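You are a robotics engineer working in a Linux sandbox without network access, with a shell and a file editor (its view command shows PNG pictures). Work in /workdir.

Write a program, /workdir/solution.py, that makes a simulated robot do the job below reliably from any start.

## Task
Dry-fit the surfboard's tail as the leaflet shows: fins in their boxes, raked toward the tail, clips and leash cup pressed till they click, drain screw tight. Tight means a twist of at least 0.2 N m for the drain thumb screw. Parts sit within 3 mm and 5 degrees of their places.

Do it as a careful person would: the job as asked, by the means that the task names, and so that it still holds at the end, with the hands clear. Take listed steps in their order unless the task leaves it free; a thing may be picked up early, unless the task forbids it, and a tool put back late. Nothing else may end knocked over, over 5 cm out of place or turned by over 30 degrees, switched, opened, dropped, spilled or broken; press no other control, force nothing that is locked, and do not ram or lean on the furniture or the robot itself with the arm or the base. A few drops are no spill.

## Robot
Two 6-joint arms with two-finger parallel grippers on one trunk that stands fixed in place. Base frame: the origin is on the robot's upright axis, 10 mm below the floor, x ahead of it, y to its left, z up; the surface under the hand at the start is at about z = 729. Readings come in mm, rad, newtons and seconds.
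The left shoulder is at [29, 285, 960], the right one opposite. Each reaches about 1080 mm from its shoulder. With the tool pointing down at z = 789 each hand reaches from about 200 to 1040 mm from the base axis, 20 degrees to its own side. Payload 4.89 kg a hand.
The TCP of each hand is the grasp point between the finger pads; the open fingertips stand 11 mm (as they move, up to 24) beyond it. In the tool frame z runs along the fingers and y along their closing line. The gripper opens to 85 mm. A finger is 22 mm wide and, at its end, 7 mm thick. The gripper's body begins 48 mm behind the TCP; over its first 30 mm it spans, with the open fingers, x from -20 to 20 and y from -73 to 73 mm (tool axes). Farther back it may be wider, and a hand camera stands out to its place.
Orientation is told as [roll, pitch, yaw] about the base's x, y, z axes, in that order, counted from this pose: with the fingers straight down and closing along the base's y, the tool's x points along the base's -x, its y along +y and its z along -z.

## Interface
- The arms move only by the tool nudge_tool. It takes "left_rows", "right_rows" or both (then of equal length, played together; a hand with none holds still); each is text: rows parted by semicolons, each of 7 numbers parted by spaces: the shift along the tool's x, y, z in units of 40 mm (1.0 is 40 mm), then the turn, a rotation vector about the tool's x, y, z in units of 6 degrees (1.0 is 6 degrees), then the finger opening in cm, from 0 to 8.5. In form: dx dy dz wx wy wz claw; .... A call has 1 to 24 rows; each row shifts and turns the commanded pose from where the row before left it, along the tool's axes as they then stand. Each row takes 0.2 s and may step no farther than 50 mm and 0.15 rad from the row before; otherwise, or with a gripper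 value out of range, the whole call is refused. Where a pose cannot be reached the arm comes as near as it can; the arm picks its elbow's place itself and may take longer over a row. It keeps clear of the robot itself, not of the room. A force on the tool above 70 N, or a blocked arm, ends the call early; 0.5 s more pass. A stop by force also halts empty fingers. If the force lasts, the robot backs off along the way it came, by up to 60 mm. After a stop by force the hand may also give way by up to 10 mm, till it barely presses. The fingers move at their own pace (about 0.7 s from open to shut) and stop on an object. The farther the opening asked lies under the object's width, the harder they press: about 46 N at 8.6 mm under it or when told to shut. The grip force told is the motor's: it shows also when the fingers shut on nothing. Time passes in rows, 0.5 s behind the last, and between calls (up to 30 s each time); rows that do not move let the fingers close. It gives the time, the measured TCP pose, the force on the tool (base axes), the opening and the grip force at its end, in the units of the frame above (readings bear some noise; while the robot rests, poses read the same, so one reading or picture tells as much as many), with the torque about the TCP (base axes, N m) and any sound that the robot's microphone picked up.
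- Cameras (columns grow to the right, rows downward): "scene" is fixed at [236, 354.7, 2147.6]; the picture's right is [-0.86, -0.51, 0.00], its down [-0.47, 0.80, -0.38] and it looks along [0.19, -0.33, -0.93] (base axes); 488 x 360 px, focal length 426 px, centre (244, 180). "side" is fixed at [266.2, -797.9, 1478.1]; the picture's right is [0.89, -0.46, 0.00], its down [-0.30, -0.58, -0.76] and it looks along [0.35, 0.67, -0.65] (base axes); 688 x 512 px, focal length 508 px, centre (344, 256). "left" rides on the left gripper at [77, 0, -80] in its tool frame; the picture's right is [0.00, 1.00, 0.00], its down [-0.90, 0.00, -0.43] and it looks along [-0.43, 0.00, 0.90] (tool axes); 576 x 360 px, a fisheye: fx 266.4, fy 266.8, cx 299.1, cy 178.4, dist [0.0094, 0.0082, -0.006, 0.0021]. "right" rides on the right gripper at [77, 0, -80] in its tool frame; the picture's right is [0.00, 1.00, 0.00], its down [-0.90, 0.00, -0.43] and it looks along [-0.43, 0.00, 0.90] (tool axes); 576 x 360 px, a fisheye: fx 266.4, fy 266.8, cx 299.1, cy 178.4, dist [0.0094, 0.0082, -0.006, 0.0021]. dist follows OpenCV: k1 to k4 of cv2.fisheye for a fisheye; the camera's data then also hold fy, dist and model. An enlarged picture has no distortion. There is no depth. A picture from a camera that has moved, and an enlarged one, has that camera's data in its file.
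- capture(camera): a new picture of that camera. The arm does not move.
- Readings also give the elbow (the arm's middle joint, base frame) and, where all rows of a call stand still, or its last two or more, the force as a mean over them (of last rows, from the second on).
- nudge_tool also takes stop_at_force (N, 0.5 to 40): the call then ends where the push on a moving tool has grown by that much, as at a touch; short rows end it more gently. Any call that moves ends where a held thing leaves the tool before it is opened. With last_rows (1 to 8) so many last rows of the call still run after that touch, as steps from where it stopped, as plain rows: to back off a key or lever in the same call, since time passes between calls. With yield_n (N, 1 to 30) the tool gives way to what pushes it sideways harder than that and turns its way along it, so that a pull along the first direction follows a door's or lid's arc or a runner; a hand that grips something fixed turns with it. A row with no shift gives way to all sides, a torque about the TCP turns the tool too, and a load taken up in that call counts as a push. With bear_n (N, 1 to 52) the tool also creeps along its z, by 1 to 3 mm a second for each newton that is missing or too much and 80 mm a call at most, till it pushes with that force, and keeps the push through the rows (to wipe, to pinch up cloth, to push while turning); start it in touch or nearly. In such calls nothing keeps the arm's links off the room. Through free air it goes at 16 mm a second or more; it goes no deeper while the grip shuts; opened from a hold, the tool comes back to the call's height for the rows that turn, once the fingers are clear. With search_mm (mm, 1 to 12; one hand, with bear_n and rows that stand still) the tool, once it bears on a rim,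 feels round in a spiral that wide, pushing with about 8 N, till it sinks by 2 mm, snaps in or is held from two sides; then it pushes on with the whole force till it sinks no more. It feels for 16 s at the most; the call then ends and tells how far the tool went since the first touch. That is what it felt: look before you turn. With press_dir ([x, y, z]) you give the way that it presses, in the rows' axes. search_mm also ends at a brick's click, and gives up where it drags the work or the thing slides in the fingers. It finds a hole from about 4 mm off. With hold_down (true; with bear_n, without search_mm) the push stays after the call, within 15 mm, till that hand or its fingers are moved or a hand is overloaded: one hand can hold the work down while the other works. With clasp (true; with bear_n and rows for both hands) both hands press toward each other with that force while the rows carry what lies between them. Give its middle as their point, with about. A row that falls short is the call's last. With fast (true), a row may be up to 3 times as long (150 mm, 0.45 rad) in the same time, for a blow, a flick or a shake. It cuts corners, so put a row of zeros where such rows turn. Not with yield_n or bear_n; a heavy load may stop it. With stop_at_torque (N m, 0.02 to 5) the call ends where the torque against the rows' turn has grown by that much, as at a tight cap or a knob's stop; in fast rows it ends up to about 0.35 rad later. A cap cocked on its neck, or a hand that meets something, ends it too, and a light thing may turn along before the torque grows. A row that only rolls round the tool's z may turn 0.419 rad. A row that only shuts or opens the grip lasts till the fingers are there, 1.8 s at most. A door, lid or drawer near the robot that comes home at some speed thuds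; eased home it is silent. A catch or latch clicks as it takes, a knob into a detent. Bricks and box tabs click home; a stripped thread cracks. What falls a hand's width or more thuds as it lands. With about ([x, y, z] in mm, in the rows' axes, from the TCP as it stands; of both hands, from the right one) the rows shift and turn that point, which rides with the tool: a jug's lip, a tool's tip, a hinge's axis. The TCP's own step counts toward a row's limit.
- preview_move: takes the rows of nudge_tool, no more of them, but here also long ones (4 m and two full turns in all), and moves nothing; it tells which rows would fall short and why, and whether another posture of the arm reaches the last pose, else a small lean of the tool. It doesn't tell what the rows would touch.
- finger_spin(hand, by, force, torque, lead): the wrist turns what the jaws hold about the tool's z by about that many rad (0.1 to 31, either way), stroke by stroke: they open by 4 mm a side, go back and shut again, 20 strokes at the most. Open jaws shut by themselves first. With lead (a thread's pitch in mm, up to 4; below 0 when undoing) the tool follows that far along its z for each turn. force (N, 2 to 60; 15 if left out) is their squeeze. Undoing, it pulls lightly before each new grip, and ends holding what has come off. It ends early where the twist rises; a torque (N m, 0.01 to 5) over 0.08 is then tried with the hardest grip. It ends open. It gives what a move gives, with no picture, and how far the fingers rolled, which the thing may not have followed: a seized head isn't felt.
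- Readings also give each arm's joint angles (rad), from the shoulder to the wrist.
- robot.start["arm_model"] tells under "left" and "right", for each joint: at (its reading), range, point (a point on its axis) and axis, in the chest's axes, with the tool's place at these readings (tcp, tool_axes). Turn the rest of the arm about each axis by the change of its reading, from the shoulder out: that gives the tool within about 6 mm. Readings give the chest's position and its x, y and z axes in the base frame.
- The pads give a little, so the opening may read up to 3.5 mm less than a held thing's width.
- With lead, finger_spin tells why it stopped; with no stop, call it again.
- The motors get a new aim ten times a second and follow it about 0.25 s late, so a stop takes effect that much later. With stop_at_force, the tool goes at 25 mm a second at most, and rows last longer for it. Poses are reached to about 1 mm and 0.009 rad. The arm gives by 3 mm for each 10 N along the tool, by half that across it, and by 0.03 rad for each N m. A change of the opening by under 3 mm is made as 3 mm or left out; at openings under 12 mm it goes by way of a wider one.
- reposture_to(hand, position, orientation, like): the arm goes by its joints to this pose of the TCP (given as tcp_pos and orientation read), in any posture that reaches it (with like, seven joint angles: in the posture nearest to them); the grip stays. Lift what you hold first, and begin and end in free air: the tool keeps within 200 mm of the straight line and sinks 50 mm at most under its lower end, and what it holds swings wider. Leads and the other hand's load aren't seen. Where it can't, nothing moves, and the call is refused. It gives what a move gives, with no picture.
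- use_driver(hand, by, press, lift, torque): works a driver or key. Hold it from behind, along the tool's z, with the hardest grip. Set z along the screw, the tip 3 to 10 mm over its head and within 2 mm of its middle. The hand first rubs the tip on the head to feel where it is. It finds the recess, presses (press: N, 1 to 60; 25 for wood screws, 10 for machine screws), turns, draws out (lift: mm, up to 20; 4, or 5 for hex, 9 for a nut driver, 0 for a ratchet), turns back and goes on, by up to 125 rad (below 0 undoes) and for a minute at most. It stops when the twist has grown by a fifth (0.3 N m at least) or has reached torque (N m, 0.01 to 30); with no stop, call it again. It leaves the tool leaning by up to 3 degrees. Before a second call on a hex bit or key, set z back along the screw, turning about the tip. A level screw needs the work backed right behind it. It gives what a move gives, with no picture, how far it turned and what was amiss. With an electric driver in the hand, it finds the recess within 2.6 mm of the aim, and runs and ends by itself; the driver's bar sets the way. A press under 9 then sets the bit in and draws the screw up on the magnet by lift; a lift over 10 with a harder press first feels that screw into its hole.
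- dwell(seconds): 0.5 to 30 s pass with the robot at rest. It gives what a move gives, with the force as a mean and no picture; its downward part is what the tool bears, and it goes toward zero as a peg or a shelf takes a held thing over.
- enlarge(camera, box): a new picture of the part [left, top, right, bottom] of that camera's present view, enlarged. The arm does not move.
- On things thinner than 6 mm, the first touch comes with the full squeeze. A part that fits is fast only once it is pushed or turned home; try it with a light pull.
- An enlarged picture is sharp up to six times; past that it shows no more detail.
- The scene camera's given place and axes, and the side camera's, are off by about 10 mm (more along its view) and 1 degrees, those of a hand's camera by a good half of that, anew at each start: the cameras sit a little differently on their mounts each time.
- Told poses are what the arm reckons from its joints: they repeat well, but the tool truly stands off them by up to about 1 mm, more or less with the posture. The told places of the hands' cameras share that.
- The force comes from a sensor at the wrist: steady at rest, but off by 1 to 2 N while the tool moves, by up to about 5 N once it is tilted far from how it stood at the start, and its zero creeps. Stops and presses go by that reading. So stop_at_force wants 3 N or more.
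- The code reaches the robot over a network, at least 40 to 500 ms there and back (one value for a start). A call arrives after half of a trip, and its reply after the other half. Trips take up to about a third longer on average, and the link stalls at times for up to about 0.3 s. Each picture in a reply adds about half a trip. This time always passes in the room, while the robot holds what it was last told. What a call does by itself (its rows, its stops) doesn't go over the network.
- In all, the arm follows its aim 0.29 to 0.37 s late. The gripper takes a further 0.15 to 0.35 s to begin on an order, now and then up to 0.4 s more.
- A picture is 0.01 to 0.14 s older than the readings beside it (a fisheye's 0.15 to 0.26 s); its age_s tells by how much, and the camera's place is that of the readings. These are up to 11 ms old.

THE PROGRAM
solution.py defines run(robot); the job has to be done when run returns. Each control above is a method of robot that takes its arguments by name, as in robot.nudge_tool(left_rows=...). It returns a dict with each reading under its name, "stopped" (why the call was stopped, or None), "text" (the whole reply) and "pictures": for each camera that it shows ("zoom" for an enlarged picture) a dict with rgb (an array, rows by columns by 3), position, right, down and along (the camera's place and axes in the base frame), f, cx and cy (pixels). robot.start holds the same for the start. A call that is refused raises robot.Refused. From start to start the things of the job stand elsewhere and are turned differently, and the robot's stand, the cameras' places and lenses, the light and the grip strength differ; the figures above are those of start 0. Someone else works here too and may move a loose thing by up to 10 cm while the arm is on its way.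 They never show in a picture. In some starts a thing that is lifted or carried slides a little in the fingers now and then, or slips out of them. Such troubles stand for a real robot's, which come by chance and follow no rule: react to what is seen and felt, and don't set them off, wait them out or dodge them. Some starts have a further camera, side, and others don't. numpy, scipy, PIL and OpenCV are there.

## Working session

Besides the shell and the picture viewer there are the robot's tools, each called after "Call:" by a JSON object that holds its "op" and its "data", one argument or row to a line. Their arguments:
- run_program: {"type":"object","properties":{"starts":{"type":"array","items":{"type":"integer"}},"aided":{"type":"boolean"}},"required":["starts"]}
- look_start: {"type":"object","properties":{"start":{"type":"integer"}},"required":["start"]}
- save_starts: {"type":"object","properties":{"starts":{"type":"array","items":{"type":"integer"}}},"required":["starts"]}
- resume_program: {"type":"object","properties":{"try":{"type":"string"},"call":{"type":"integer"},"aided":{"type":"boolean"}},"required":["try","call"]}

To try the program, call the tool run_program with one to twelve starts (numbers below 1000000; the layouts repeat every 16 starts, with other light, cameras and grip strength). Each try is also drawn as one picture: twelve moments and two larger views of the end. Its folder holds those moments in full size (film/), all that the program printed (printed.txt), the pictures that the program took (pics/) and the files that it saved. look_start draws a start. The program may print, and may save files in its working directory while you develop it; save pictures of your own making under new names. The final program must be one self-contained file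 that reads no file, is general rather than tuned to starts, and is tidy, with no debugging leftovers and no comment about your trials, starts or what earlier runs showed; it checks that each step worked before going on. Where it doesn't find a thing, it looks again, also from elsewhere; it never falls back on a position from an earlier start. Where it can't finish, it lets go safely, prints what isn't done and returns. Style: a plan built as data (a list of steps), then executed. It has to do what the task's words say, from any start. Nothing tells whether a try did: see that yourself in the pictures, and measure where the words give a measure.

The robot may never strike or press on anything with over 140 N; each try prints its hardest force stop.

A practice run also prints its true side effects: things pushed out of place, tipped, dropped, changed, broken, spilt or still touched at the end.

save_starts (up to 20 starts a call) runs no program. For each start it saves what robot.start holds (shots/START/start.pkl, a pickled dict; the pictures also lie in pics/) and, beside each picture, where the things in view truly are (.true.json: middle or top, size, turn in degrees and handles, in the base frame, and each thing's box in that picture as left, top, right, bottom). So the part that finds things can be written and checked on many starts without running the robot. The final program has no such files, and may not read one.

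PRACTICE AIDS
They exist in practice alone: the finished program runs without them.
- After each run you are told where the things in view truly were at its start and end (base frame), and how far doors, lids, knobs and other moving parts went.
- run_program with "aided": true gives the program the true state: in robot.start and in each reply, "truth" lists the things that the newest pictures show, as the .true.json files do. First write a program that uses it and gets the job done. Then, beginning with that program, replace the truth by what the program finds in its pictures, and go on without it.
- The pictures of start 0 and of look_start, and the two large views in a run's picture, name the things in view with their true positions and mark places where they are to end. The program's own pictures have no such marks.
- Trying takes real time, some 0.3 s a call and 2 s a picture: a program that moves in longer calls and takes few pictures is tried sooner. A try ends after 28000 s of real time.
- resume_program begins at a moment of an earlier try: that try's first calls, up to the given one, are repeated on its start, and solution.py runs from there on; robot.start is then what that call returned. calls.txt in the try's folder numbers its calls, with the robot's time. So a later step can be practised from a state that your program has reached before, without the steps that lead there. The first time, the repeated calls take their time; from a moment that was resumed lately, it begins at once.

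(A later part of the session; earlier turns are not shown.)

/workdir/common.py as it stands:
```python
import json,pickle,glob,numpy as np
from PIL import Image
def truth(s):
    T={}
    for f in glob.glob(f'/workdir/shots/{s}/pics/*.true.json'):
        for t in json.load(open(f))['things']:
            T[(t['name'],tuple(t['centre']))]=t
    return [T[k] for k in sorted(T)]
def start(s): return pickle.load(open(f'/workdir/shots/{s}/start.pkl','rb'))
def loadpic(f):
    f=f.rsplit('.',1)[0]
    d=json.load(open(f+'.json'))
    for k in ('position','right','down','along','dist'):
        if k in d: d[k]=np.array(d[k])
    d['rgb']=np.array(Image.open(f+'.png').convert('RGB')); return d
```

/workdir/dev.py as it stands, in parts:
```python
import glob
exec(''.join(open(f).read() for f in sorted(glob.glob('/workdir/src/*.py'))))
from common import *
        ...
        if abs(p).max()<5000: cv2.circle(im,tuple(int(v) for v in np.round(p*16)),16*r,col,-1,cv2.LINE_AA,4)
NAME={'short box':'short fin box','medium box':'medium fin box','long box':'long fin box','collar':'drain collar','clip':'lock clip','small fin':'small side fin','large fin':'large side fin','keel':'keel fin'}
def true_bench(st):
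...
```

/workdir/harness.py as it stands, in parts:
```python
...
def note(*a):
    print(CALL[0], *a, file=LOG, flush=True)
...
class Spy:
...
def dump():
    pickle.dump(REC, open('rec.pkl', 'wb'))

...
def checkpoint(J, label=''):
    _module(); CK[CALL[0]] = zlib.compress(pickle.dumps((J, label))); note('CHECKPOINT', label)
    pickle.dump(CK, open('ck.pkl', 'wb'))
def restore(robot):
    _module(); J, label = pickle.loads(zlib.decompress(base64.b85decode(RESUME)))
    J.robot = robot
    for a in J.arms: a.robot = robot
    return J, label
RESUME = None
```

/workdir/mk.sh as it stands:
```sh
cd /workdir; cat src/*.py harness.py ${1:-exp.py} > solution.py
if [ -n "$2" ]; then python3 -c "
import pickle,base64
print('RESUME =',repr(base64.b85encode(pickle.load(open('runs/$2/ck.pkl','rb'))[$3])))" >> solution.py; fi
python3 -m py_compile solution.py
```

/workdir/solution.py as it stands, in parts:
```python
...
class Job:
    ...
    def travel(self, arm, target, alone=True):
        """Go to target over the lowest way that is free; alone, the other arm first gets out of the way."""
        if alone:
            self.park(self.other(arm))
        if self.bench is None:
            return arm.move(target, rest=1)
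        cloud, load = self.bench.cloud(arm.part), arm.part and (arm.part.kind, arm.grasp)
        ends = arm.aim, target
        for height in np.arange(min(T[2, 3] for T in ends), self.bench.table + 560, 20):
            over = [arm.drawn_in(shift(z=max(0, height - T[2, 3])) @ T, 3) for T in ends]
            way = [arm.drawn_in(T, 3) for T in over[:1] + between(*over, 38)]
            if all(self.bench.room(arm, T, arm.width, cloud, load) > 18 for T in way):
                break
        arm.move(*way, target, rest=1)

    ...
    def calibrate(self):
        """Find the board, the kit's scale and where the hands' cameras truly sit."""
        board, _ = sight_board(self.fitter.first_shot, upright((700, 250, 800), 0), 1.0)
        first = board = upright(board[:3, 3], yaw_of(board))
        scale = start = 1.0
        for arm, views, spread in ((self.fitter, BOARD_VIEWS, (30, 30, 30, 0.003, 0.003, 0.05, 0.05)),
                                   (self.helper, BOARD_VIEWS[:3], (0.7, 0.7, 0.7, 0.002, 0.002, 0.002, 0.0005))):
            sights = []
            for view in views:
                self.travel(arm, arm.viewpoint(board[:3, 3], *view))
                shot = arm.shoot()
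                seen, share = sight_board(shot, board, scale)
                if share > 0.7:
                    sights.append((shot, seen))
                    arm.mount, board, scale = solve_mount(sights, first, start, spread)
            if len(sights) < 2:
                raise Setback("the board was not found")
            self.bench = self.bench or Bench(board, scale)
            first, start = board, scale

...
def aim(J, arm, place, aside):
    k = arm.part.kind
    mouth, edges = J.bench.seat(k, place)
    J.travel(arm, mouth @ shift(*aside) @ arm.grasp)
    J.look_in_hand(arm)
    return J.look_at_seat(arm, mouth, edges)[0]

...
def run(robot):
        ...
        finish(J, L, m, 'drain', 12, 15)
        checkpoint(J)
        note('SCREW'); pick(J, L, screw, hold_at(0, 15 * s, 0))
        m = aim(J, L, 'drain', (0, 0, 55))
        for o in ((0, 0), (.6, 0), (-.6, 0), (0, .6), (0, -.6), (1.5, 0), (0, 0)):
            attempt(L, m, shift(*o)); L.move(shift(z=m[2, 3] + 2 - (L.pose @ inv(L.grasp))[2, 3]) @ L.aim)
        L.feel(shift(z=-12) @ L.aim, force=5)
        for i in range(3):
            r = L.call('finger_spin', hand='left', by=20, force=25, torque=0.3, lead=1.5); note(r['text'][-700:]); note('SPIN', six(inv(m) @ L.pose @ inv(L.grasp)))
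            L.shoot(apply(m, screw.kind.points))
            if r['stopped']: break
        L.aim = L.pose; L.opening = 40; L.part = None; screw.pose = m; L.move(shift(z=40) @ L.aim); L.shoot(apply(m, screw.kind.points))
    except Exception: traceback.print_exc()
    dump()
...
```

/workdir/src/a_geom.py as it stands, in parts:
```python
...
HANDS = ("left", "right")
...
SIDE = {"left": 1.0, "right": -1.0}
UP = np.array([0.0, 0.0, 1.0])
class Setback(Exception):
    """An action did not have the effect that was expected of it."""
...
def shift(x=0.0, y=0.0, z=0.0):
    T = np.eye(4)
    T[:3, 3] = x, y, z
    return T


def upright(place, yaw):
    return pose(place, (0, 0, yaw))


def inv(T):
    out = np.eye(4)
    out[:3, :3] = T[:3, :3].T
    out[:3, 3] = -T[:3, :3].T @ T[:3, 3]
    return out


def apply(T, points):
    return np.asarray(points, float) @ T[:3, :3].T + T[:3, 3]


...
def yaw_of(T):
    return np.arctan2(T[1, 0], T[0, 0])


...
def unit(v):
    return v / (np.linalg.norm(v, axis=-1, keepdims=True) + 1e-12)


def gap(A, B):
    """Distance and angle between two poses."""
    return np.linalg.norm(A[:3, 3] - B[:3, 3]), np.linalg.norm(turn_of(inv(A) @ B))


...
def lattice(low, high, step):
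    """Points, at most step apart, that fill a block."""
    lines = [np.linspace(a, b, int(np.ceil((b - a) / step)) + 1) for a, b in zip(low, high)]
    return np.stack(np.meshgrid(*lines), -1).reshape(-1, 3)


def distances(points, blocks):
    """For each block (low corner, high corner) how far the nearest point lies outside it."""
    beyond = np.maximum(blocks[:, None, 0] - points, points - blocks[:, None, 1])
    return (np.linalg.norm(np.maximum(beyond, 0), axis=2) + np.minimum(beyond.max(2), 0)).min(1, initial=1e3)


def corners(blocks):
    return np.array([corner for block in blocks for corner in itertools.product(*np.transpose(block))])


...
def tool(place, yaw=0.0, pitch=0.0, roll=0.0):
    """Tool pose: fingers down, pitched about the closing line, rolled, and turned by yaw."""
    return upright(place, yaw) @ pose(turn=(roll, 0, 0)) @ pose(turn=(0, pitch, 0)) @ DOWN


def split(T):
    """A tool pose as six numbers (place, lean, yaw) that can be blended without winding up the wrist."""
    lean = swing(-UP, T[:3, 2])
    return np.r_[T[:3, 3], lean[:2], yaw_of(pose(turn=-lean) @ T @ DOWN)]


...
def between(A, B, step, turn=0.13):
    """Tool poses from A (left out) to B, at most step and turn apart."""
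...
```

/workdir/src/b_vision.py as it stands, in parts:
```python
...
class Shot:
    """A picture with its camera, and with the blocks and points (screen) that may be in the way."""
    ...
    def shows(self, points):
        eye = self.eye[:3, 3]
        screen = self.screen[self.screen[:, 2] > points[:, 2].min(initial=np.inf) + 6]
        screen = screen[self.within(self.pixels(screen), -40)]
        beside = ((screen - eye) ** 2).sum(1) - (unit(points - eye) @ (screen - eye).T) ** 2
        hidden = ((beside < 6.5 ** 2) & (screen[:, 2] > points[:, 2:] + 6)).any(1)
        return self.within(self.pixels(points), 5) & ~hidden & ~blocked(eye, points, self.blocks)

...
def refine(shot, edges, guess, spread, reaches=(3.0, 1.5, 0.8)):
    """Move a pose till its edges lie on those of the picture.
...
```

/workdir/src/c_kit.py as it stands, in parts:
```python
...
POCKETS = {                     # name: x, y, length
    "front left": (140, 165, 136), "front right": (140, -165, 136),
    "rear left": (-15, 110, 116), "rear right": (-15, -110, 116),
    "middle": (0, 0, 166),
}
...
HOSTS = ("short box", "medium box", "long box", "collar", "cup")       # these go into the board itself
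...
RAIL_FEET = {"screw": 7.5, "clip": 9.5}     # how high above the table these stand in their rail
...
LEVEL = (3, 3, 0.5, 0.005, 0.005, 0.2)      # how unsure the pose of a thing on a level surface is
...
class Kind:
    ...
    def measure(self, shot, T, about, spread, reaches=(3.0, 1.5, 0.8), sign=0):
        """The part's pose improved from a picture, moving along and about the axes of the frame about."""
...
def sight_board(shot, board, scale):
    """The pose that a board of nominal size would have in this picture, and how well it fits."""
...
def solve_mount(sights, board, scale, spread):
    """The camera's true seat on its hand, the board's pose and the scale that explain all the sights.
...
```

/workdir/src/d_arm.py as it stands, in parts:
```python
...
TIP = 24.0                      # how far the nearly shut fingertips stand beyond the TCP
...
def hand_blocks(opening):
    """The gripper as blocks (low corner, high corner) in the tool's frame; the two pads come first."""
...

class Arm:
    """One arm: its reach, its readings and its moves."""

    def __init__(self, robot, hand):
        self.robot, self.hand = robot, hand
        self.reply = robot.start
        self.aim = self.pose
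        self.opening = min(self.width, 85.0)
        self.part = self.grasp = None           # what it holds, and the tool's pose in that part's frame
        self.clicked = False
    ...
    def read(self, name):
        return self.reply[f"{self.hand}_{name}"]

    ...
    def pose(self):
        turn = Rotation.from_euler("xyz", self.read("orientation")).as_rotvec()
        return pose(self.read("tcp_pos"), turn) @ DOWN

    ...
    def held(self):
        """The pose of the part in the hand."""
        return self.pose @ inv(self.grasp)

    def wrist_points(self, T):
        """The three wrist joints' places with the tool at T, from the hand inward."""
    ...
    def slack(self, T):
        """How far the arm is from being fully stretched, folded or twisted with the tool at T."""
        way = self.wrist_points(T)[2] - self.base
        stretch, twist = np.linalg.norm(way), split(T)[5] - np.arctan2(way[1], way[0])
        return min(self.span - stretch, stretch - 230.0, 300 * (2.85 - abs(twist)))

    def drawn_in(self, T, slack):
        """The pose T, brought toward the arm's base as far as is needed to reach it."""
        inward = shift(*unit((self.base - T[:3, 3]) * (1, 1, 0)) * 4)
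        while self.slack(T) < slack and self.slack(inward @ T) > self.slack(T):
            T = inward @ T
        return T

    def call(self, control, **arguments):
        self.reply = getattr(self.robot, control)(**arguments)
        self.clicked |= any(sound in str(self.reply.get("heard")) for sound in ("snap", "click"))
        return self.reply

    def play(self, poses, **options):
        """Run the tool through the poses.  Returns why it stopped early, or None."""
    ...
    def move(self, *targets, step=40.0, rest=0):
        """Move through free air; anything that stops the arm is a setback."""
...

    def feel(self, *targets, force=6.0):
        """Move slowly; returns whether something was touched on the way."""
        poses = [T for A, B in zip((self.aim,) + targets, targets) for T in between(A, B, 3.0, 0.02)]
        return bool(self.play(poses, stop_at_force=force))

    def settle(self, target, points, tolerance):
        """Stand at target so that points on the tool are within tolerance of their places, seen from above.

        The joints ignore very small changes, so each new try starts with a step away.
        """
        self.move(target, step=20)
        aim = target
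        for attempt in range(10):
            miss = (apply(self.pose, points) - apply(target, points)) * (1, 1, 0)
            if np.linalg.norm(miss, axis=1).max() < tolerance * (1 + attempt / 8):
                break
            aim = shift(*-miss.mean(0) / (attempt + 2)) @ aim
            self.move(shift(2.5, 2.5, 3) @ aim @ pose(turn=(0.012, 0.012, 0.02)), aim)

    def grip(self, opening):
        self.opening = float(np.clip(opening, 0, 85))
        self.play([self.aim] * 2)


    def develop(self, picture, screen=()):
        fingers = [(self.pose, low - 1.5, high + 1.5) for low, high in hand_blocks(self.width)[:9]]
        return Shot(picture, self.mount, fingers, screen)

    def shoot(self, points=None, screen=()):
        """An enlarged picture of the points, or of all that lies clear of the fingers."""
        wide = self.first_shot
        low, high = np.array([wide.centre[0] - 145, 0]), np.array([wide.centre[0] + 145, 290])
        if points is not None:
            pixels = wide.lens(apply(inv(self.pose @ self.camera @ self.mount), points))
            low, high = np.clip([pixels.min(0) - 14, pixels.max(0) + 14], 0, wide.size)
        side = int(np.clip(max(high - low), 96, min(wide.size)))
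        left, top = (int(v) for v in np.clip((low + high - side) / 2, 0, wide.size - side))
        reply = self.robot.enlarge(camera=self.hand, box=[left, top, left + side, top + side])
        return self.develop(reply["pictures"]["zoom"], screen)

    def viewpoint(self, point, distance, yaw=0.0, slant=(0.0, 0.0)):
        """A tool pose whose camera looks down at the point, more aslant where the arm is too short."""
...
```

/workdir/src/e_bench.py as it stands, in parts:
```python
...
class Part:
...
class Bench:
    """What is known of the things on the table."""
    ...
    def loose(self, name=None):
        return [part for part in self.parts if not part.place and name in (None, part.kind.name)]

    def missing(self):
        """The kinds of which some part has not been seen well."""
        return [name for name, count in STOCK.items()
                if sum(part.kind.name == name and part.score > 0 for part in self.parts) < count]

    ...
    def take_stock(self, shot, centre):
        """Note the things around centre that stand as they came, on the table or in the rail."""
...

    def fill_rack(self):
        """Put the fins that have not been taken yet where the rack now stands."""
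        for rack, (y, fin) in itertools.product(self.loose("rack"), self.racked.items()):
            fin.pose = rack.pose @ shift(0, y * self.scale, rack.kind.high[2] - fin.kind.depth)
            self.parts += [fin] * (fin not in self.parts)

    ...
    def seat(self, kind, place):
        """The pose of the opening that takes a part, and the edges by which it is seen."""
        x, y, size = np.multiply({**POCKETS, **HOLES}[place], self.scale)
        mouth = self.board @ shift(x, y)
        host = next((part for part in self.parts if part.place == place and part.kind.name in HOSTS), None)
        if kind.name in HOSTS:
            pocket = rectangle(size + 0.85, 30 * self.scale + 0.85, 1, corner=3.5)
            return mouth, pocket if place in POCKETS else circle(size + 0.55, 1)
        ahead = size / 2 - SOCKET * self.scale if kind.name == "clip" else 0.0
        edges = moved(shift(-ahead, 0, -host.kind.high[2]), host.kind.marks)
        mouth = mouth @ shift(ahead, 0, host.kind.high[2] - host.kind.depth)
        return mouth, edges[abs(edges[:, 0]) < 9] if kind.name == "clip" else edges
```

```bash
cd /workdir && python3 - <<'E'
s=open('src/d_arm.py').read()
old=s[s.index("    def grip(self, opening):"):s.index("    def shoot(self")]
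new='''    def grip(self, opening):
        self.opening = float(np.clip(opening, 0, 85))
        self.play([self.aim] * 2)

    def cloud(self, T, opening):
        """Points on the hand and the wrist with the tool at T."""
        hand = np.vstack([lattice(low, high, 12) for low, high in hand_blocks(opening)])
        ball = 70 * unit(lattice((-1, -1, -1), (1, 1, 1), 0.7))
        return np.vstack([apply(T, hand)] + [point + ball for point in self.wrist_points(T)])

    def develop(self, picture, screen=()):
        return Shot(picture, self.mount, fingers_at(self.pose, self.width), screen)

    def would_show(self, T, points, screen):
        """The share of the points that the camera would see with the tool at T."""
        shot = copy.copy(self.first_shot)
        shot.eye, shot.blocks, shot.screen = T @ self.camera @ self.mount, fingers_at(T, self.width), screen
        return shot.shows(points).mean()

'''
s=s.replace(old,new)
s=s.replace('''class Arm:
''','''def fingers_at(T, opening):
    """The blocks of the gripper that stand in its own camera's view."""
    return [(T, low - 1.5, high + 1.5) for low, high in hand_blocks(opening)[:9]]


class Arm:
''')
open('src/d_arm.py','w').write(s)

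s=open('src/e_bench.py').read()
s=s.replace("part.score > 0 for part","part.score > 0.75 for part")
s=s.replace('''    def fill_rack(self):''','''    def note_rail(self):
        """The rail is where the screw and the clips stand."""
        self.furniture["rail"] = np.vstack([
            apply(part.pose, lattice((-27, -27, part.kind.body.low[2]), (27, 27, part.kind.body.low[2]), 6))
            for part in self.parts if part.kind.name in RAIL_FEET] + [np.zeros((0, 3))])

    def fitted(self, names, place):
        return next((part for part in self.parts if part.place == place and part.kind.name in names), None)

    def fill_rack(self):''')
s=s.replace('''next((part for part in self.parts if part.place == place and part.kind.name in HOSTS), None)
        if kind''','''self.fitted(HOSTS, place)
        if kind''')
open('src/e_bench.py','w').write(s)
E
cat > src/f_job.py <<'E'


# ------------------------------------------------------------------ grasps
# A grasp is the tool's pose in the frame of the part that it holds.

BITE = 10.0                     # how far the fingertips reach down a part's sides
PITCHES = (0, 0.17, -0.17, 0.35, -0.35, 0.52, -0.52)


def hold_at(x, z, pitch, turn=0.0):
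    """A grasp with the fingertips at x, z; without turn the camera is on the part's +x side."""
    return pose(turn=turn * UP) @ tool((x, 0, z), np.pi, pitch) @ shift(z=-TIP)


def turns_of(kind):
    return np.arange(0, 2 * np.pi, np.pi / 4 if kind.body.round else np.pi)


def fitting_holds(kind):
    """The grasps with which a part can be put into its seat, the best first."""
    if kind.blade is not None:
        return [hold_at(-10, kind.depth + 18, pitch) for pitch in (-0.17, 0, -0.35, 0.17, -0.52)]
    return [hold_at(0, kind.high[2] - BITE + 8 * abs(np.sin(pitch)), pitch, turn)
            for pitch in PITCHES for turn in turns_of(kind)]


def tip_holds(kind):
    """Grasps near a fin's tip, which leave its root free for the other hand."""
    x, _, z = (kind.blade[5] + kind.blade[13] * 1.7) / 2.7
    return [hold_at(x, z + higher, pitch) for pitch in (1.05, 0.87, 0.7, 0.52) for higher in (0, 6, 12)]


def pressing_holds(kind):
    """Tool poses whose lowest edge of the fingertips lies on the middle of the part's top."""
    return [hold_at(0, kind.high[2], pitch, turn) @ shift(x=11 * np.sign(pitch))
            for pitch in PITCHES for turn in turns_of(kind)]


def between_pads(kind, grasp):
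    """Where the part begins and ends along the closing line."""
    x, y, z = apply(inv(grasp), kind.points).T
    y = y[(abs(x) < 13) & (z < TIP + 1)]
    return (y.min(), y.max()) if len(y) else (0.0, 0.0)


def opening_for(kind, grasp):
    return np.ptp(between_pads(kind, grasp)) + (8 if kind.blade is None else 20)


def reach_in(kind, grasp):
    """How far a held part can go into its seat before the fingers would land."""
    pads = apply(grasp, corners(hand_blocks(opening_for(kind, grasp) - 8)[:2]))
    return min(kind.depth, pads[:, 2].min() - 2)


# ----------------------------------------------------------------- the job

BOARD_VIEWS = (     # camera distance, yaw and slant for calibrating a hand's camera
    (330, 0.0, (0, 0)), (280, -1.57, (0, 0.4)), (260, 1.2, (0.2, 0.2)),
    (260, 0.0, (0.6, 0)), (220, -1.3, (0.5, 0)), (260, -1.57, (0, -0.5)),
)
LOOKOUTS = np.array(list(itertools.product((560, 800), (-600, -360, -100, 160, 420))), float)
SEAT_VIEWS = ((0, 0, 60), (0, 48, 24), (0, -48, 24), (0, 0, 80), (0, 30, 50), (0, -30, 50), (25, 0, 90))
SEAT_TRIES = ((0, 0), (0, 0), (0.5, 0.4), (-0.5, -0.4), (0.5, -0.4), (-0.5, 0.4), (1.2, 0), (-1.2, 0))


class Job:
    """The left arm fits every part; the right arm brings it those that lie out of its reach."""

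    def __init__(self, robot):
        self.robot = robot
        self.arms = [Arm(robot, hand) for hand in HANDS]
        self.fitter, self.helper = self.arms
        self.bench = None

    def other(self, arm):
        return self.helper if arm is self.fitter else self.fitter

    # ---- getting about

    def free(self, arm, T, opening, cloud, load=None, room=0.0):
        """Whether the arm can stand at T, and rise from there, without touching the cloud."""
        return (min(arm.slack(T), arm.slack(shift(z=30) @ T)) > 5
                and self.bench.room(arm, T, opening, cloud, load) > room)

    def park(self, arm):
        place = tool((400, 680 * SIDE[arm.hand], 1120))
        if gap(arm.aim, place)[0] > 50:
            self.travel(arm, place, alone=False)

    def travel(self, arm, target, alone=True):
        """Go to target over the lowest way that is free; alone, the other arm first gets out of the way."""
        other = self.other(arm)
        if alone:
            self.park(other)
        if self.bench is None:
            return arm.move(target, rest=1)
        cloud = np.vstack([self.bench.cloud(arm.part), other.cloud(other.pose, other.width)])
        load, opening = arm.part and (arm.part.kind, arm.grasp), max(arm.width, arm.opening)
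        ends, best = (arm.aim, target), -np.inf
        for height in np.arange(min(T[2, 3] for T in ends), max(T[2, 3] for T in ends) + 260, 20):
            over = [arm.drawn_in(shift(z=max(0, height - T[2, 3])) @ T, 3) for T in ends]
            poses = [arm.drawn_in(T, 3) for T in over[:1] + between(*over, 38)]
            room = min(self.bench.room(arm, T, opening, cloud, load) for T in poses)
            if room > best:
                best, way = room, poses
            if room > 15:
                break
        arm.move(way[0], *way, way[-1], target, rest=1)

    # ---- looking

    def calibrate(self):
        """Find the board, the kit's scale and where the hands' cameras truly sit."""
        board, _ = sight_board(self.fitter.first_shot, upright((700, 250, 800), 0), 1.0)
        first = board = upright(board[:3, 3], yaw_of(board))
        scale = start = 1.0
        for arm, views, spread in ((self.fitter, BOARD_VIEWS, (30, 30, 30, 0.003, 0.003, 0.05, 0.05)),
                                   (self.helper, BOARD_VIEWS[:3], (0.7, 0.7, 0.7, 0.002, 0.002, 0.002, 0.0005))):
            sights = []
            for view in views:
                self.travel(arm, arm.viewpoint(board[:3, 3], *view))
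                shot = arm.shoot()
                seen, share = sight_board(shot, board, scale)
                if share > 0.7:
                    sights.append((shot, seen))
                    arm.mount, board, scale = solve_mount(sights, first, start, spread)
            if len(sights) < 2:
                raise Setback("the board was not found")
            self.bench = self.bench or Bench(board, scale)
            first, start = board, scale

    def survey(self, focus):
        """Look over the table, from focus outward, till every part has been seen well."""
        bench, visited = self.bench, [np.full(2, np.inf)]
        lookouts = sorted([focus[:2], *LOOKOUTS], key=lambda point: np.linalg.norm(point - focus[:2]))
        while bench.missing():
            doubts = [part.pose[:2, 3] for part in bench.loose() if 0 < part.score <= 0.75]
            fresh = [point for point in doubts + lookouts if np.linalg.norm(visited - point, axis=1).min() > 40]
            if not fresh:
                return
            visited.append(fresh[0])
            point = np.r_[fresh[0], bench.table]
            arm = self.fitter if point[1] > 0 else self.helper
            arm.opening = 85
            self.travel(arm, arm.viewpoint(point, 370))
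            bench.take_stock(arm.shoot(screen=bench.furniture["board"]), point)

    def look_at(self, arm, part):
        """Measure a resting part from where the arm is."""
        kind, points = part.kind, apply(part.pose, part.kind.points)
        shot = arm.shoot(corners([(points.min(0) - 10, points.max(0) + 10)]), self.bench.furniture["board"])
        T, share = kind.measure(shot, part.pose, upright(points.mean(0), 0), LEVEL, (6, 3, 1.5, 0.8))
        if share < 0.6:
            part.score = 0
            raise Setback(f"the {kind.name} is not where it was")
        part.pose = T

    def look_in_hand(self, arm):
        """Measure the held part with the hand's own camera; returns whether that worked."""
        kind = arm.part.kind
        edges = kind.edges(apply(arm.grasp @ arm.camera, (0, 0, 0)))
        shot = arm.shoot(apply(arm.held, edges[:, :3] + 4 * edges[:, 6:9]))
        spread = (1.5, 1, 1, 0.01, 0.04, 0.02) if kind.blade is None else (1, 1, 0.5, 0.003, 0.003, 0.003)
        T, share = kind.measure(shot, arm.held, arm.pose @ shift(z=TIP - 5), spread, (4, 2.5, 1.2, 0.6))
        if share > 0.6:
            arm.grasp = inv(T) @ arm.pose
        return share > 0.6

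    def look_from_side(self, arm, part, about, spread, alone=True):
        """Measure a fin from the side; returns its pose, or None."""
        kind, other = part.kind, self.other(arm)
        points = apply(part.pose, kind.points[::3])
        screen = np.vstack([self.bench.cloud(part), other.cloud(other.pose, other.width)])
        normal = part.pose[:2, 1] * np.sign(part.pose[:3, 1] @ (points[0] - arm.base))
        arm.opening = 85
        views = [arm.viewpoint(points.mean(0), distance, np.arctan2(way[1], way[0]), slant * way[:2])
                 for distance in (230, 280) for slant in (1.5, 1.0, 0.7) for turn in (0, 0.4, -0.4, 0.7)
                 for way in [apply(pose(turn=-turn * SIDE[arm.hand] * UP), np.r_[normal, 0])]]
        views = [T for T in views if self.free(arm, T, 85, np.vstack([screen, points]), room=25)]
        if not views:
            return None
        self.travel(arm, max(views, key=lambda T: round(arm.would_show(T, points, screen), 1)), alone)
        shot = arm.shoot(corners([(points.min(0) - 5, points.max(0) + 5)]), screen)
        T, share = kind.measure(shot, part.pose, about, spread, (10, 5, 2.5, 1.2, 0.8))
        return T if share > 0.6 else None

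    # ---- taking and passing on

    def close_on(self, arm, part, target):
        """Bring the open fingers around a part and grip it."""
        start = arm.aim
        if arm.feel(target):
            arm.move(start, step=10)
            raise Setback(f"the fingers met something on their way to the {part.kind.name}")
        opening, grasp = arm.opening, inv(part.pose) @ target
        arm.grip(0)
        if arm.width < 1 or abs(arm.width - np.ptp(between_pads(part.kind, grasp))) > 8:
            arm.grip(opening)
            arm.move(start, step=10)
            raise Setback(f"the fingers did not close on the {part.kind.name}")
        arm.part, arm.grasp = part, grasp

    def let_go(self, arm):
        part, part.pose = arm.part, arm.held
        arm.grip(arm.width + (8 if part.kind.blade is None else 16))
        arm.part = None

    def pick(self, arm, part, grasp):
        arm.opening = opening_for(part.kind, grasp)
        self.travel(arm, arm.drawn_in(shift(z=60) @ part.pose @ grasp, 3))
        self.look_at(arm, part)
        arm.move(shift(z=18) @ part.pose @ grasp, step=20)
        self.close_on(arm, part, part.pose @ grasp)
        arm.move(shift(z=25) @ arm.aim, step=8)

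    def draw_fin(self, fin):
        """The helper draws a fin from the rack."""
        arm, bench = self.helper, self.bench
        rack = self.find(bench.kit["rack"])
        arm.opening = 85
        self.travel(arm, arm.viewpoint(apply(rack.pose, (40, 0, 0)), 370, -1.0))
        self.look_at(arm, rack)
        bench.fill_rack()
        cloud = bench.cloud(fin)
        ways = ((opening, fin.pose @ pose(turn=(lean, 0, 0)), grasp) for lean in (0, 0.05, -0.05, 0.1, -0.1, 0.15, -0.15)
                for grasp in tip_holds(fin.kind) for opening in (50, 36, 28))
        way = next((way for way in ways if self.free(arm, way[1] @ way[2], way[0], cloud)), None)
        if way is None:
            raise Setback(f"the {fin.kind.name} cannot be reached")
        arm.opening, leaning, grasp = way
        self.travel(arm, arm.drawn_in(leaning @ shift(z=70) @ grasp, 3))
        fin.pose = leaning
        self.close_on(arm, fin, leaning @ grasp)
        bench.racked = {y: part for y, part in bench.racked.items() if part is not fin}
        arm.move(leaning @ shift(z=25) @ grasp, step=5)

    def hand_over(self, grasps):
        """The helper offers what it holds, and the fitter takes it with one of the grasps."""
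        giver, taker, bench = self.helper, self.fitter, self.bench
        part, cloud = giver.part, bench.cloud(giver.part)

        def works(meeting, grasp):
            offer, take = meeting @ giver.grasp, meeting @ grasp
            return (min(giver.slack(offer), taker.slack(take)) > 60
                    and self.free(giver, offer, 30, cloud, (part.kind, giver.grasp), 20)
                    and self.free(taker, take, 30, np.vstack([cloud, giver.cloud(offer, 25)]), room=4))

        meetings = [upright((x, y, bench.table + height), yaw) for height in (50, 110, 170, 230)
                    for x, y in ((700, -150), (700, -50), (640, -150), (640, 0)) for yaw in (1.57, 1.3, 1.85)]
        way = next((way for way in itertools.product(meetings, grasps) if works(*way)), None)
        if way is None:
            raise Setback(f"the {part.kind.name} cannot be handed over")
        meeting, grasp = way
        self.travel(giver, meeting @ giver.grasp)
        part.pose, taker.opening = giver.held, 30
        self.travel(taker, part.pose @ grasp @ shift(z=-75), alone=False)
        self.close_on(taker, part, part.pose @ grasp)
        self.let_go(giver)
        giver.move(giver.aim @ shift(z=-70), step=20)

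    def set_down(self, arm):
        """Stand the held part on a free place that the fitter reaches well."""
        bench, part = self.bench, arm.part
        cloud, lift = bench.cloud(part), part.pose[2, 3] - arm.held[2, 3]
        points = apply(arm.held, part.kind.points)
        spots = lattice((560, -260, bench.table + 0.3), (760, 60, bench.table + 0.3), 20)
        for spot in sorted(spots, key=lambda spot: np.linalg.norm(spot[:2] - (640, -100))):
            target = shift(*spot - np.r_[points.mean(0)[:2], points[:, 2].min()]) @ arm.pose
            clear = distances(apply(arm.grasp @ inv(target), cloud), np.array([(part.kind.low, part.kind.high + 90 * UP)]))
            if clear[0] > 22 and self.free(arm, target, arm.width + 8, cloud) and self.fitter.slack(tool(spot)) > 30:
                break
        else:
            raise Setback(f"there is no room to set the {part.kind.name} down")
        self.travel(arm, shift(z=20) @ target)
        arm.feel(shift(z=-3) @ target, force=4)
        self.let_go(arm)
        arm.move(shift(z=30) @ arm.aim, step=15)

    def find(self, kind):
        """The nearest loose part of that kind, after a new look where it has gone missing."""
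        bench = self.bench
        for part in bench.loose(kind.name):
            if part.score == 0:
                self.survey(part.pose[:3, 3])
        parts = [part for part in bench.loose(kind.name) if part.score > 0]
        if not parts:
            raise Setback(f"no {kind.name} was found")
        return min(parts, key=lambda part: np.linalg.norm(part.pose[:3, 3] - self.fitter.base) * (1 if kind.blade is None else -1))

    def fetch(self, kind, place):
        """Get a part of that kind into the fitter's hand, held so that it can be fitted at place."""
        grasps = [grasp for grasp in fitting_holds(kind) if self.seating(kind, place, grasp) is not None]
        for _ in range(4):
            part = self.find(kind)
            if part in self.bench.racked.values():
                self.draw_fin(part)
                return self.hand_over(grasps)
            cloud = self.bench.cloud(part)
            usable = [grasp for grasp in grasps if self.free(self.fitter, part.pose @ grasp, opening_for(kind, grasp), cloud)]
            if usable:
                return self.pick(self.fitter, part, min(usable, key=lambda grasp: awkwardness(part.pose @ grasp)))
            ways = ((arm, pose(turn=(lean, 0, 0)) @ grasp) for lean in (0, 0.2, -0.2, 0.35, -0.35, 0.5, -0.5)
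                    for grasp in fitting_holds(kind) for arm in self.arms)
            ways = ((arm, grasp @ shift(y=np.mean(between_pads(kind, grasp)))) for arm, grasp in ways)
            way = next(((arm, grasp) for arm, grasp in ways
                        if self.free(arm, part.pose @ grasp, opening_for(kind, grasp), cloud)), None)
            if way is None:
                break
            self.pick(way[0], part, way[1])
            self.set_down(way[0])
        raise Setback(f"the {kind.name} cannot be taken where it lies")

    # ---- fitting

    def seating(self, kind, place, grasp):
        """The best turn about the seat's axis for fitting a part that is held so, or None."""
        mouth, cloud = self.bench.seat(kind, place)[0], self.bench.cloud(self.fitter.part)
        turns = (0,) if kind.blade is not None else (0, np.pi) if kind.name == "cup" else turns_of(kind)
        poses = {turn: mouth @ upright(-reach_in(kind, grasp) * UP, turn) @ grasp for turn in turns}
        return next((turn for turn in sorted(turns, key=lambda turn: awkwardness(poses[turn]))
                     if self.free(self.fitter, poses[turn], opening_for(kind, grasp), cloud)), None)

    def sight_seat(self, place):
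        """Measure the held part and its seat with the same camera from the same pose; returns the seat's mouth."""
        arm, bench, part = self.fitter, self.bench, self.fitter.part
        kind, cloud = part.kind, bench.cloud(part)
        turn = self.seating(kind, place, arm.grasp)
        if turn is None:
            raise Setback(f"the {kind.name} cannot be fitted as it is held")
        mouth, edges = bench.seat(kind, place)
        points = apply(mouth, edges[:, :3])
        views = [mouth @ pose(turn=turn * UP) @ shift(*aside) @ arm.grasp for aside in SEAT_VIEWS]
        views = [T for T in views if self.free(arm, T, arm.width, cloud, (kind, arm.grasp), 3)] or views[:1]
        self.travel(arm, max(views, key=lambda T: min(0.8, arm.would_show(
            T, points, np.vstack([cloud, apply(T @ inv(arm.grasp), kind.points)])))))
        if not self.look_in_hand(arm):
            raise Setback(f"the {kind.name} has shifted in the fingers")
        shot = arm.shoot(apply(mouth, edges[:, :3] + 4 * edges[:, 6:9]), np.vstack([cloud, apply(arm.held, kind.points)]))
        mouth, share = refine(shot, edges, mouth, (2, 2, 0.4, 0.002, 0.002, 0.005), (3, 1.2, 0.6))
        if share < 0.6:
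            raise Setback(f"the seat for the {kind.name} is not clear")
        return mouth @ pose(turn=turn * UP)

    def insert(self, place):
        """Put the held part into its seat as far as the fingers allow, and let go."""
        arm, part = self.fitter, self.fitter.part
        kind = part.kind
        foot = corners([(kind.solids[0].low, kind.solids[0].high * (1, 1, 0))])
        arm.clicked = False
        for offset in SEAT_TRIES:
            mouth = self.sight_seat(place)
            above, depth = mouth @ shift(*offset, 3) @ arm.grasp, reach_in(kind, arm.grasp)
            arm.move(shift(z=15) @ above, step=20)
            arm.settle(above, apply(inv(arm.grasp), foot), 0.3)
            arm.feel(shift(z=-3 - depth - 3 * (depth == kind.depth)) @ arm.aim, force=10)
            self.look_in_hand(arm)
            sunk = -apply(inv(mouth) @ arm.held, foot)[:, 2].max()
            if abs(sunk - depth) < 2 or kind.blade is None and sunk > 3:
                break
            arm.move(shift(z=15) @ above, step=6)
        else:
            raise Setback(f"the {kind.name} does not go into its seat")
        self.let_go(arm)
        part.pose, part.place = mouth @ shift(z=-kind.depth), place
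        arm.move(shift(z=25) @ arm.aim, step=10)
        return part

    def hold_on(self, part, grasps, opening):
        """The handiest of the tool poses on a fitted part at which the fitter has room."""
        cloud = self.bench.cloud(part)
        poses = sorted((part.pose @ grasp for grasp in grasps), key=awkwardness)
        target = next((T for T in poses if self.free(self.fitter, T, opening, cloud)), None)
        if target is None:
            raise Setback(f"there is no room to work on the {part.kind.name}")
        self.fitter.opening = opening
        self.travel(self.fitter, shift(z=25) @ target)
        return target

    def press(self, part, force=15):
        """Press a part home with the fingertips and check its height."""
        arm = self.fitter
        top = self.hold_on(part, pressing_holds(part.kind), 0 if part.kind.name == "clip" else 12)
        arm.grip(arm.opening)
        arm.feel(shift(z=-4) @ top, force=4)
        arm.play([arm.aim] * 8, bear_n=force, press_dir=list(-arm.aim[2, :3]))
        proud = arm.pose[2, 3] - top[2, 3]
        arm.move(shift(z=25) @ top, step=10)
        if abs(proud) > 2:
            raise Setback(f"the top of the {part.kind.name} is {proud:.1f} mm off its height")

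    def click(self, part):
        for force in (25, 40, 52):
            self.press(part, force)
            if self.fitter.clicked:
                return
        raise Setback(f"the {part.kind.name} did not click")

    def tighten(self, part):
        arm, kind = self.fitter, part.kind
        target = self.hold_on(part, [hold_at(0, kind.high[2] - 6, 0, turn) for turn in turns_of(kind)], 40)
        arm.feel(target)
        for _ in range(4):
            stopped = arm.call("finger_spin", hand=arm.hand, by=20, force=25, torque=0.3, lead=1.5)["stopped"]
            if stopped:
                break
        arm.aim, arm.opening = arm.pose, 40
        arm.move(shift(z=30) @ arm.aim, step=15)
        if "torque" not in str(stopped):
            raise Setback(f"the screw did not get tight: {stopped}")

    def inspect(self, part):
        self.fitter.move(shift(z=50) @ self.fitter.aim, step=15)
        seen = self.look_from_side(self.fitter, part, part.pose, (2, 0.3, 3, 0.01, 0.05, 0.003))
        if seen is None or gap(seen, part.pose)[0] > 2.5 or gap(seen, part.pose)[1] > 0.06:
            raise Setback(f"the {part.kind.name} does not stand right")

    def fit(self, name, place, finish):
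        kind = self.bench.kit[name]
        part = self.bench.fitted([name], place)
        if part is None:
            if not self.fitter.part:
                self.fetch(kind, place)
            if kind.blade is not None:
                arm = self.fitter
                arm.part.pose = arm.held
                seen = self.look_from_side(self.helper, arm.part, arm.pose, (3, 0.5, 3, 0.005, 0.05, 0.005), alone=False)
                if seen is not None:
                    arm.grasp = inv(seen) @ arm.pose
            part = self.insert(place)
        getattr(self, finish)(part)


def awkwardness(T):
    """How far a tool pose is from hanging straight down with the camera toward the robot."""
    _, _, _, *lean, yaw = split(T)
    return 8 * np.hypot(*lean) + 2 * max(0, -T[2, 0]) + (yaw + 0.6) ** 2 / 5


PLAN = [
    ("short box", "rear left", "press"),
    ("medium box", "front left", "press"),
    ("long box", "middle", "press"),
    ("medium box", "front right", "press"),
    ("short box", "rear right", "press"),
    ("collar", "drain", "press"),
    ("cup", "leash", "click"),
    ("screw", "drain", "tighten"),
    ("keel", "middle", "inspect"),
    ("large fin", "front right", "inspect"),
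    ("large fin", "front left", "inspect"),
    ("small fin", "rear right", "inspect"),
    ("small fin", "rear left", "inspect"),
    *[("clip", place, "click") for place in POCKETS],
]
E
cat > exp.py <<'E'

STOP = 99
def run(robot):
    try:
        if RESUME: J, first = restore(Spy(robot))
        else:
            J = Job(Spy(robot)); first = 0
            J.calibrate(); J.survey(apply(J.bench.board, (-350, 100, 0))); J.bench.note_rail()
            note('STOCK', J.bench.missing(), [(p.kind.name, round(p.score, 2), p.pose[:2, 3].round()) for p in J.bench.parts])
        for i, step in list(enumerate(PLAN))[first:STOP]:
            checkpoint(J, i); note('STEP', i, step); print(CALL[0], step)
            J.fit(*step)
        for a in J.arms: J.park(a)
    except Exception: traceback.print_exc()
    dump()
E
sh mk.sh && cat > t_plan.py <<'E'
exec(open('/workdir/dev.py').read())
import time,sys
for st in range(16):
    b,arms=true_bench(st)
    class Rb: start=start(st)
    J=Job(Rb); J.bench=b; o=[]; t0=time.time()
    for name,place,fin in PLAN:
        k=b.kit[name]
        gs=[(i,J.seating(k,place,g)) for i,g in enumerate(fitting_holds(k))]
        ok=[i for i,t in gs if t is not None]
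        p=b.loose(name); p=p[0] if p else Part(k,None)
        if p not in b.parts: b.parts.append(p)
        m=b.seat(k,place)[0] if p.pose is not None or True else None
        p.pose=m@shift(z=-k.depth); p.place=place
        pr=''
        if fin!='inspect':
            cl=b.cloud(p); ps=sorted((p.pose@g for g in pressing_holds(k)),key=awkwardness)
            T=next((T for T in ps if J.free(J.fitter,T,0 if name=='clip' else 12,cl)),None)
            pr='X' if T is None else '%d'%round(np.degrees(np.arcsin(T[2,0])))
        if ok[:1]!=[0] or pr not in('','0'): o.append(f'{name}@{place}:{ok[:4]}/{pr}')
    print(st,round(time.time()-t0),o)
E
python3 t_plan.py
```

```text
0 3 ['clip@rear left:[2, 3, 6, 7]/20', 'clip@rear right:[2, 3, 6, 7]/20']
1 3 ['clip@rear left:[6, 7]/20', 'clip@rear right:[6, 7]/20']
2 3 ['clip@rear left:[6, 7]/20', 'clip@rear right:[6, 7]/20']
3 3 ['clip@rear left:[2, 3, 6, 7]/20', 'clip@rear right:[2, 3, 6, 7]/20']
4 3 ['clip@rear left:[6, 7]/20', 'clip@rear right:[6, 7]/20']
5 3 ['clip@rear left:[6, 7]/20', 'clip@rear right:[6, 7]/20']
6 3 ['clip@rear left:[6, 7]/20', 'clip@rear right:[6, 7]/20']
7 2 ['clip@rear left:[2, 3, 6, 7]/20', 'clip@rear right:[2, 3, 6, 7]/20']
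8 3 ['clip@rear left:[6, 7]/20', 'clip@rear right:[6, 7]/20']
9 3 ['clip@rear left:[2, 3, 6, 7]/20', 'clip@rear right:[2, 3, 6, 7]/20']
10 3 ['clip@rear left:[2, 3, 6, 7]/20', 'clip@rear right:[2, 3, 6, 7]/20']
11 3 ['clip@rear left:[6, 7]/20', 'clip@rear right:[6, 7]/20']
12 3 ['clip@rear left:[6, 7]/20', 'clip@rear right:[6, 7]/20']
13 3 ['clip@rear left:[6, 7]/20', 'clip@rear right:[6, 7]/20']
14 3 ['clip@rear left:[6, 7]/20', 'clip@rear right:[6, 7]/20']
15 2 ['medium box@front right:[]/X', 'large fin@front right:[]/', 'clip@front right:[]/X', 'clip@rear left:[6, 7]/20', 'clip@rear right:[6, 7]/20']
```

```bash
cd /workdir && cat > t_x.py <<'E'
exec(open('/workdir/dev.py').read())
for st in list(range(16))+[31,47,63,18,34]:
    b,arms=true_bench(st)
    m=b.seat(b.kit['medium box'],'front right')[0]
    L=arms['left'];R=arms['right']
    print(st,m[:3,3].round(),round(np.degrees(yaw_of(m))),'L',[round(L.slack(m@hold_at(0,4,p))) for p in (-.7,-.52,-.35,-.17,0,.17,.35,.52,.7)],'clip',round(L.slack(m@hold_at(56,8,0))),round(L.slack(m@hold_at(56,68,0))),'R',[round(R.slack(m@hold_at(0,4,p))) for p in (0,.35,.7)])
print(L.base,L.span,L.offset,L.wrist,L.length)
E
python3 t_x.py; cat runs/010_start15/log.txt | tail -30; cat runs/010_start15/printed.txt | tail
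```

```text
0 [922. 229. 812.] 79 L [25, 30, 34, 35, 35, 33, 30, 26, 20] clip 34 22 R [-161, -93, -41]
1 [856. 367. 790.] 90 L [116, 121, 124, 124, 123, 120, 115, 108, 100] clip 124 112 R [-200, -136, -88]
2 [937. 461. 805.] 94 L [31, 37, 40, 41, 41, 39, 36, 32, 26] clip 40 29 R [-325, -266, -221]
3 [792. 516. 795.] 97 L [162, 171, 177, 181, 182, 182, 180, 176, 170] clip 180 167 R [-269, -205, -158]
4 [792. 522. 796.] 98 L [160, 170, 176, 180, 182, 181, 179, 175, 169] clip 179 166 R [-273, -210, -162]
5 [841. 393. 798.] 89 L [123, 131, 135, 138, 139, 138, 134, 130, 124] clip 137 125 R [-208, -142, -92]
6 [934. 230. 799.] 79 L [13, 20, 23, 25, 26, 24, 21, 17, 12] clip 24 14 R [-170, -103, -52]
7 [916. 289. 801.] 82 L [39, 46, 50, 53, 53, 52, 50, 46, 40] clip 52 40 R [-192, -125, -74]
8 [855. 361. 788.] 88 L [113, 119, 123, 125, 124, 122, 117, 112, 104] clip 124 112 R [-194, -128, -79]
9 [872. 355. 795.] 87 L [94, 101, 105, 106, 106, 104, 100, 95, 88] clip 105 94 R [-203, -137, -88]
10 [908. 284. 798.] 82 L [46, 53, 57, 60, 60, 60, 57, 53, 48] clip 59 47 R [-183, -116, -65]
11 [724. 580. 803.] 104 L [215, 225, 231, 235, 236, 235, 233, 228, 222] clip 233 218 R [-282, -221, -174]
12 [758. 597. 790.] 103 L [176, 187, 194, 199, 202, 202, 200, 197, 192] clip 198 185 R [-314, -253, -207]
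13 [926. 201. 809.] 79 L [18, 23, 25, 26, 24, 22, 17, 12, 6] clip 25 13 R [-148, -81, -30]
14 [735. 592. 798.] 102 L [195, 206, 214, 220, 223, 224, 223, 220, 215] clip 219 204 R [-297, -235, -188]
15 [986. 379. 800.] 83 L [-39, -28, -20, -13, -8, -4, -2, -2, -3] clip -15 -25 R [-304, -237, -186]
31 [988. 368. 800.] 82 L [-41, -30, -22, -15, -10, -6, -4, -4, -6] clip -17 -27 R [-298, -231, -180]
47 [982. 374. 800.] 83 L [-34, -24, -16, -9, -4, -1, 1, 1, 0] clip -11 -21 R [-298, -231, -180]
63 [997. 370. 800.] 83 L [-48, -38, -30, -23, -19, -16, -14, -14, -16] clip -25 -35 R [-306, -240, -190]
18 [946. 462. 805.] 94 L [22, 27, 30, 32, 32, 30, 26, 22, 16] clip 31 20 R [-332, -274, -229]
34 [935. 461. 805.] 95 L [35, 40, 43, 43, 43, 40, 37, 32, 25] clip 43 31 R [-323, -265, -221]
[ 60.1 420.1 960.1] 817.0451840511405 -134.00992000000002 99.96581999999997 242.04036
  File "<frozen runpy>", line 203, in _run_module_as_main
  File "<frozen runpy>", line 88, in _run_code
  File "solution.py", line 521, in run
    R.move(*([shift(z=1120 - T[2, 3]) @ T] if not sights else []), T, rest=1)
    ~~~~~~^^^^^^^^^^^^^^^^^^^^^^^^^^^^^^^^^^^^^^^^^^^^^^^^^^^^^^^^^^^^^^^^^^^
  File "solution.py", line 436, in move
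    raise Setback(f"the {self.hand} arm cannot reach that far")
<run_path>.Setback: the right arm cannot reach that farcat: runs/010_start15/log.txt: No such file or directory
```

```bash
cd /workdir && cat > ed.py <<'E'
import glob
def sub(old,new,count=1):
    hits=[f for f in sorted(glob.glob('/workdir/src/*.py')) if old in open(f).read()]
    assert len(hits)==1,(len(hits),old)
    s=open(hits[0]).read(); assert count==0 or s.count(old)==count,(s.count(old),old)
    open(hits[0],'w').write(s.replace(old,new))
def span(a,b,new):
    hits=[f for f in sorted(glob.glob('/workdir/src/*.py')) if a in open(f).read()]
    assert len(hits)==1,(len(hits),a)
    s=open(hits[0]).read(); assert s.count(a)==1,a
    i=s.index(a); j=s.index(b,i+1) if b else len(s)
    open(hits[0],'w').write(s[:i]+new+s[j:])
E
python3 - <<'E'
from ed import *
sub('''* (1, 1, 0)) * 4)
        while self.slack(T) < slack and self.slack(inward @ T) > self.slack(T):
            T = inward @ T
        return T
''','''* (1, 1, 0)) * 2)
        while self.slack(T) < 3 and self.slack(inward @ T) > self.slack(T):
            T = inward @ T
        return T

    def leant(self, frame, grasp, most):
        """A part's frame, leant about its x axis by no more than is needed to reach the grasp in it."""
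        for lean in sorted(np.arange(-most, most + 0.005, 0.01), key=abs):
            T = frame @ pose(turn=(lean, 0, 0))
            if self.slack(shift(z=15) @ T @ grasp) > 7:
                return T
        return frame
''')
sub('def drawn_in(self, T, slack):','def drawn_in(self, T):')
sub('''    def feel(self, *targets''','''    def rise(self, height, step=10.0):
        self.move(self.drawn_in(shift(z=height) @ self.aim), step=step)

    def feel(self, *targets''')
sub("self.move(shift(2.5, 2.5, 3) @ aim","self.move(shift(-2.5, 2.5, 3) @ aim")
span("        return (min(arm.slack(T), arm.slack(shift(z=30)","    def park",'''        return (min(arm.slack(T), arm.slack(shift(z=15) @ T)) > 4
                and all(self.bench.room(arm, shift(z=z) @ T, opening, cloud, load) > room for z in (0, 25, 50, 80)))

''')
sub("@ T, 3) for T in ends]","@ T) for T in ends]")
sub("arm.drawn_in(T, 3) for T","arm.drawn_in(T) for T")
sub("part.pose @ grasp, 3))","part.pose @ grasp))")
sub('''        self.close_on(arm, part, part.pose @ grasp)
        arm.move(shift(z=25) @ arm.aim, step=8)''','''        self.close_on(arm, part, part.pose @ grasp)
        arm.rise(15, 5)''')
sub("arm.move(shift(z=18) @ part.pose @ grasp, step=20)","arm.move(arm.drawn_in(shift(z=20) @ part.pose @ grasp), step=20)")
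span("        ways = ((opening, fin.pose @ pose(turn=(lean","        way = next((way for way in ways if self.free(arm, way[1]",'''        ways = ((opening, arm.leant(fin.pose, grasp, 0.16), grasp)
                for grasp in tip_holds(fin.kind) for opening in (50, 36, 28))
''')
sub("leaning @ shift(z=70) @ grasp, 3))","leaning @ shift(z=70) @ grasp))")
sub("arm.move(leaning @ shift(z=25) @ grasp, step=5)","arm.move(leaning @ shift(z=20) @ grasp, step=5)")
sub('''        self.let_go(arm)
        arm.move(shift(z=30) @ arm.aim, step=15)''','''        self.let_go(arm)
        arm.rise(30)''')
span("            ways = ((arm, pose(turn=(lean, 0, 0)) @ grasp)","            way = next(((arm, grasp) for arm",'''            ways = [(arm, inv(part.pose) @ arm.leant(part.pose @ shift(z=kind.middle[2]), grasp, 0.6) @ shift(z=-kind.middle[2]) @ grasp)
                    for grasp in fitting_holds(kind) for arm in self.arms]
            ways = sorted(((arm, grasp @ shift(y=np.mean(between_pads(kind, grasp)))) for arm, grasp in ways),
                          key=lambda way: awkwardness(part.pose @ way[1]))
''')
span("    def seating(self","    def sight_seat",'''    def seating(self, kind, place, grasp):
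        """How a part that is held so is best turned in its seat's frame to be fitted, or None."""
        arm, mouth = self.fitter, self.bench.seat(kind, place)[0]
        cloud, down = self.bench.cloud(arm.part), shift(z=-reach_in(kind, grasp))
        turns = (0,) if kind.blade is not None else (0, np.pi) if kind.name == "cup" else turns_of(kind)
        entries = [arm.leant(down @ mouth @ pose(turn=turn * UP), grasp, 0.14) for turn in turns]
        return next((inv(down @ mouth) @ T for T in sorted(entries, key=lambda T: awkwardness(T @ grasp))
                     if self.free(arm, T @ grasp, opening_for(kind, grasp), cloud)), None)

''')
sub("views = [mouth @ pose(turn=turn * UP) @ shift(*aside) @ arm.grasp for aside in SEAT_VIEWS]","views = [arm.drawn_in(mouth @ shift(*aside) @ turn @ arm.grasp) for aside in SEAT_VIEWS]")
sub("        return mouth @ pose(turn=turn * UP)","        return mouth, turn")
sub('''            mouth = self.sight_seat(place)
            above, depth = mouth @ shift(*offset, 3) @ arm.grasp, reach_in(kind, arm.grasp)
            arm.move(shift(z=15) @ above, step=20)''','''            mouth, turn = self.sight_seat(place)
            above, depth = mouth @ shift(*offset, 3) @ turn @ arm.grasp, reach_in(kind, arm.grasp)
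            arm.move(arm.drawn_in(shift(z=15) @ above), step=20)''')
sub("            arm.move(shift(z=15) @ above, step=6)","            arm.move(above, step=4)")
sub('''mouth @ shift(z=-kind.depth), place
        arm.move(shift(z=25) @ arm.aim, step=10)''','''mouth @ shift(z=-kind.depth), place
        arm.rise(25)''')
sub('''        poses = sorted((part.pose @ grasp for grasp in grasps), key=awkwardness)
''','''        top = shift(z=part.kind.high[2])
        poses = sorted((self.fitter.leant(part.pose @ top, inv(top) @ grasp, 0.2) @ inv(top) @ grasp for grasp in grasps),
                       key=awkwardness)
''')
sub("self.travel(self.fitter, shift(z=25) @ target)","self.travel(self.fitter, self.fitter.drawn_in(shift(z=25) @ target))")
sub('''        proud = arm.pose[2, 3] - top[2, 3]
        arm.move(shift(z=25) @ top, step=10)''','''        tips = apply(inv(part.pose) @ arm.pose, corners(hand_blocks(arm.width)[:2]))
        proud = tips[:, 2].min() - part.kind.high[2]
        arm.rise(20)''')
sub('''        arm.move(shift(z=30) @ arm.aim, step=15)
        if "torque"''','''        arm.rise(30)
        if "torque"''')
sub("self.fitter.move(shift(z=50) @ self.fitter.aim, step=15)","self.fitter.rise(50)")
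sub("return 8 * np.hypot(*lean) + 2","return 8 * np.hypot(*lean) + 30 * abs(T[2, 1]) + 2")
E
sh mk.sh; python3 t_plan.py | tail -3
```

```text
13 5 ['clip@rear left:[6, 7]/20', 'clip@rear right:[6, 7]/20']
14 5 ['clip@rear left:[6, 7]/20', 'clip@rear right:[6, 7]/20']
15 4 ['medium box@front right:[0, 1, 2, 3]/X', 'clip@front right:[0, 1, 2, 3]/X', 'clip@rear left:[6, 7]/20', 'clip@rear right:[6, 7]/20']
```

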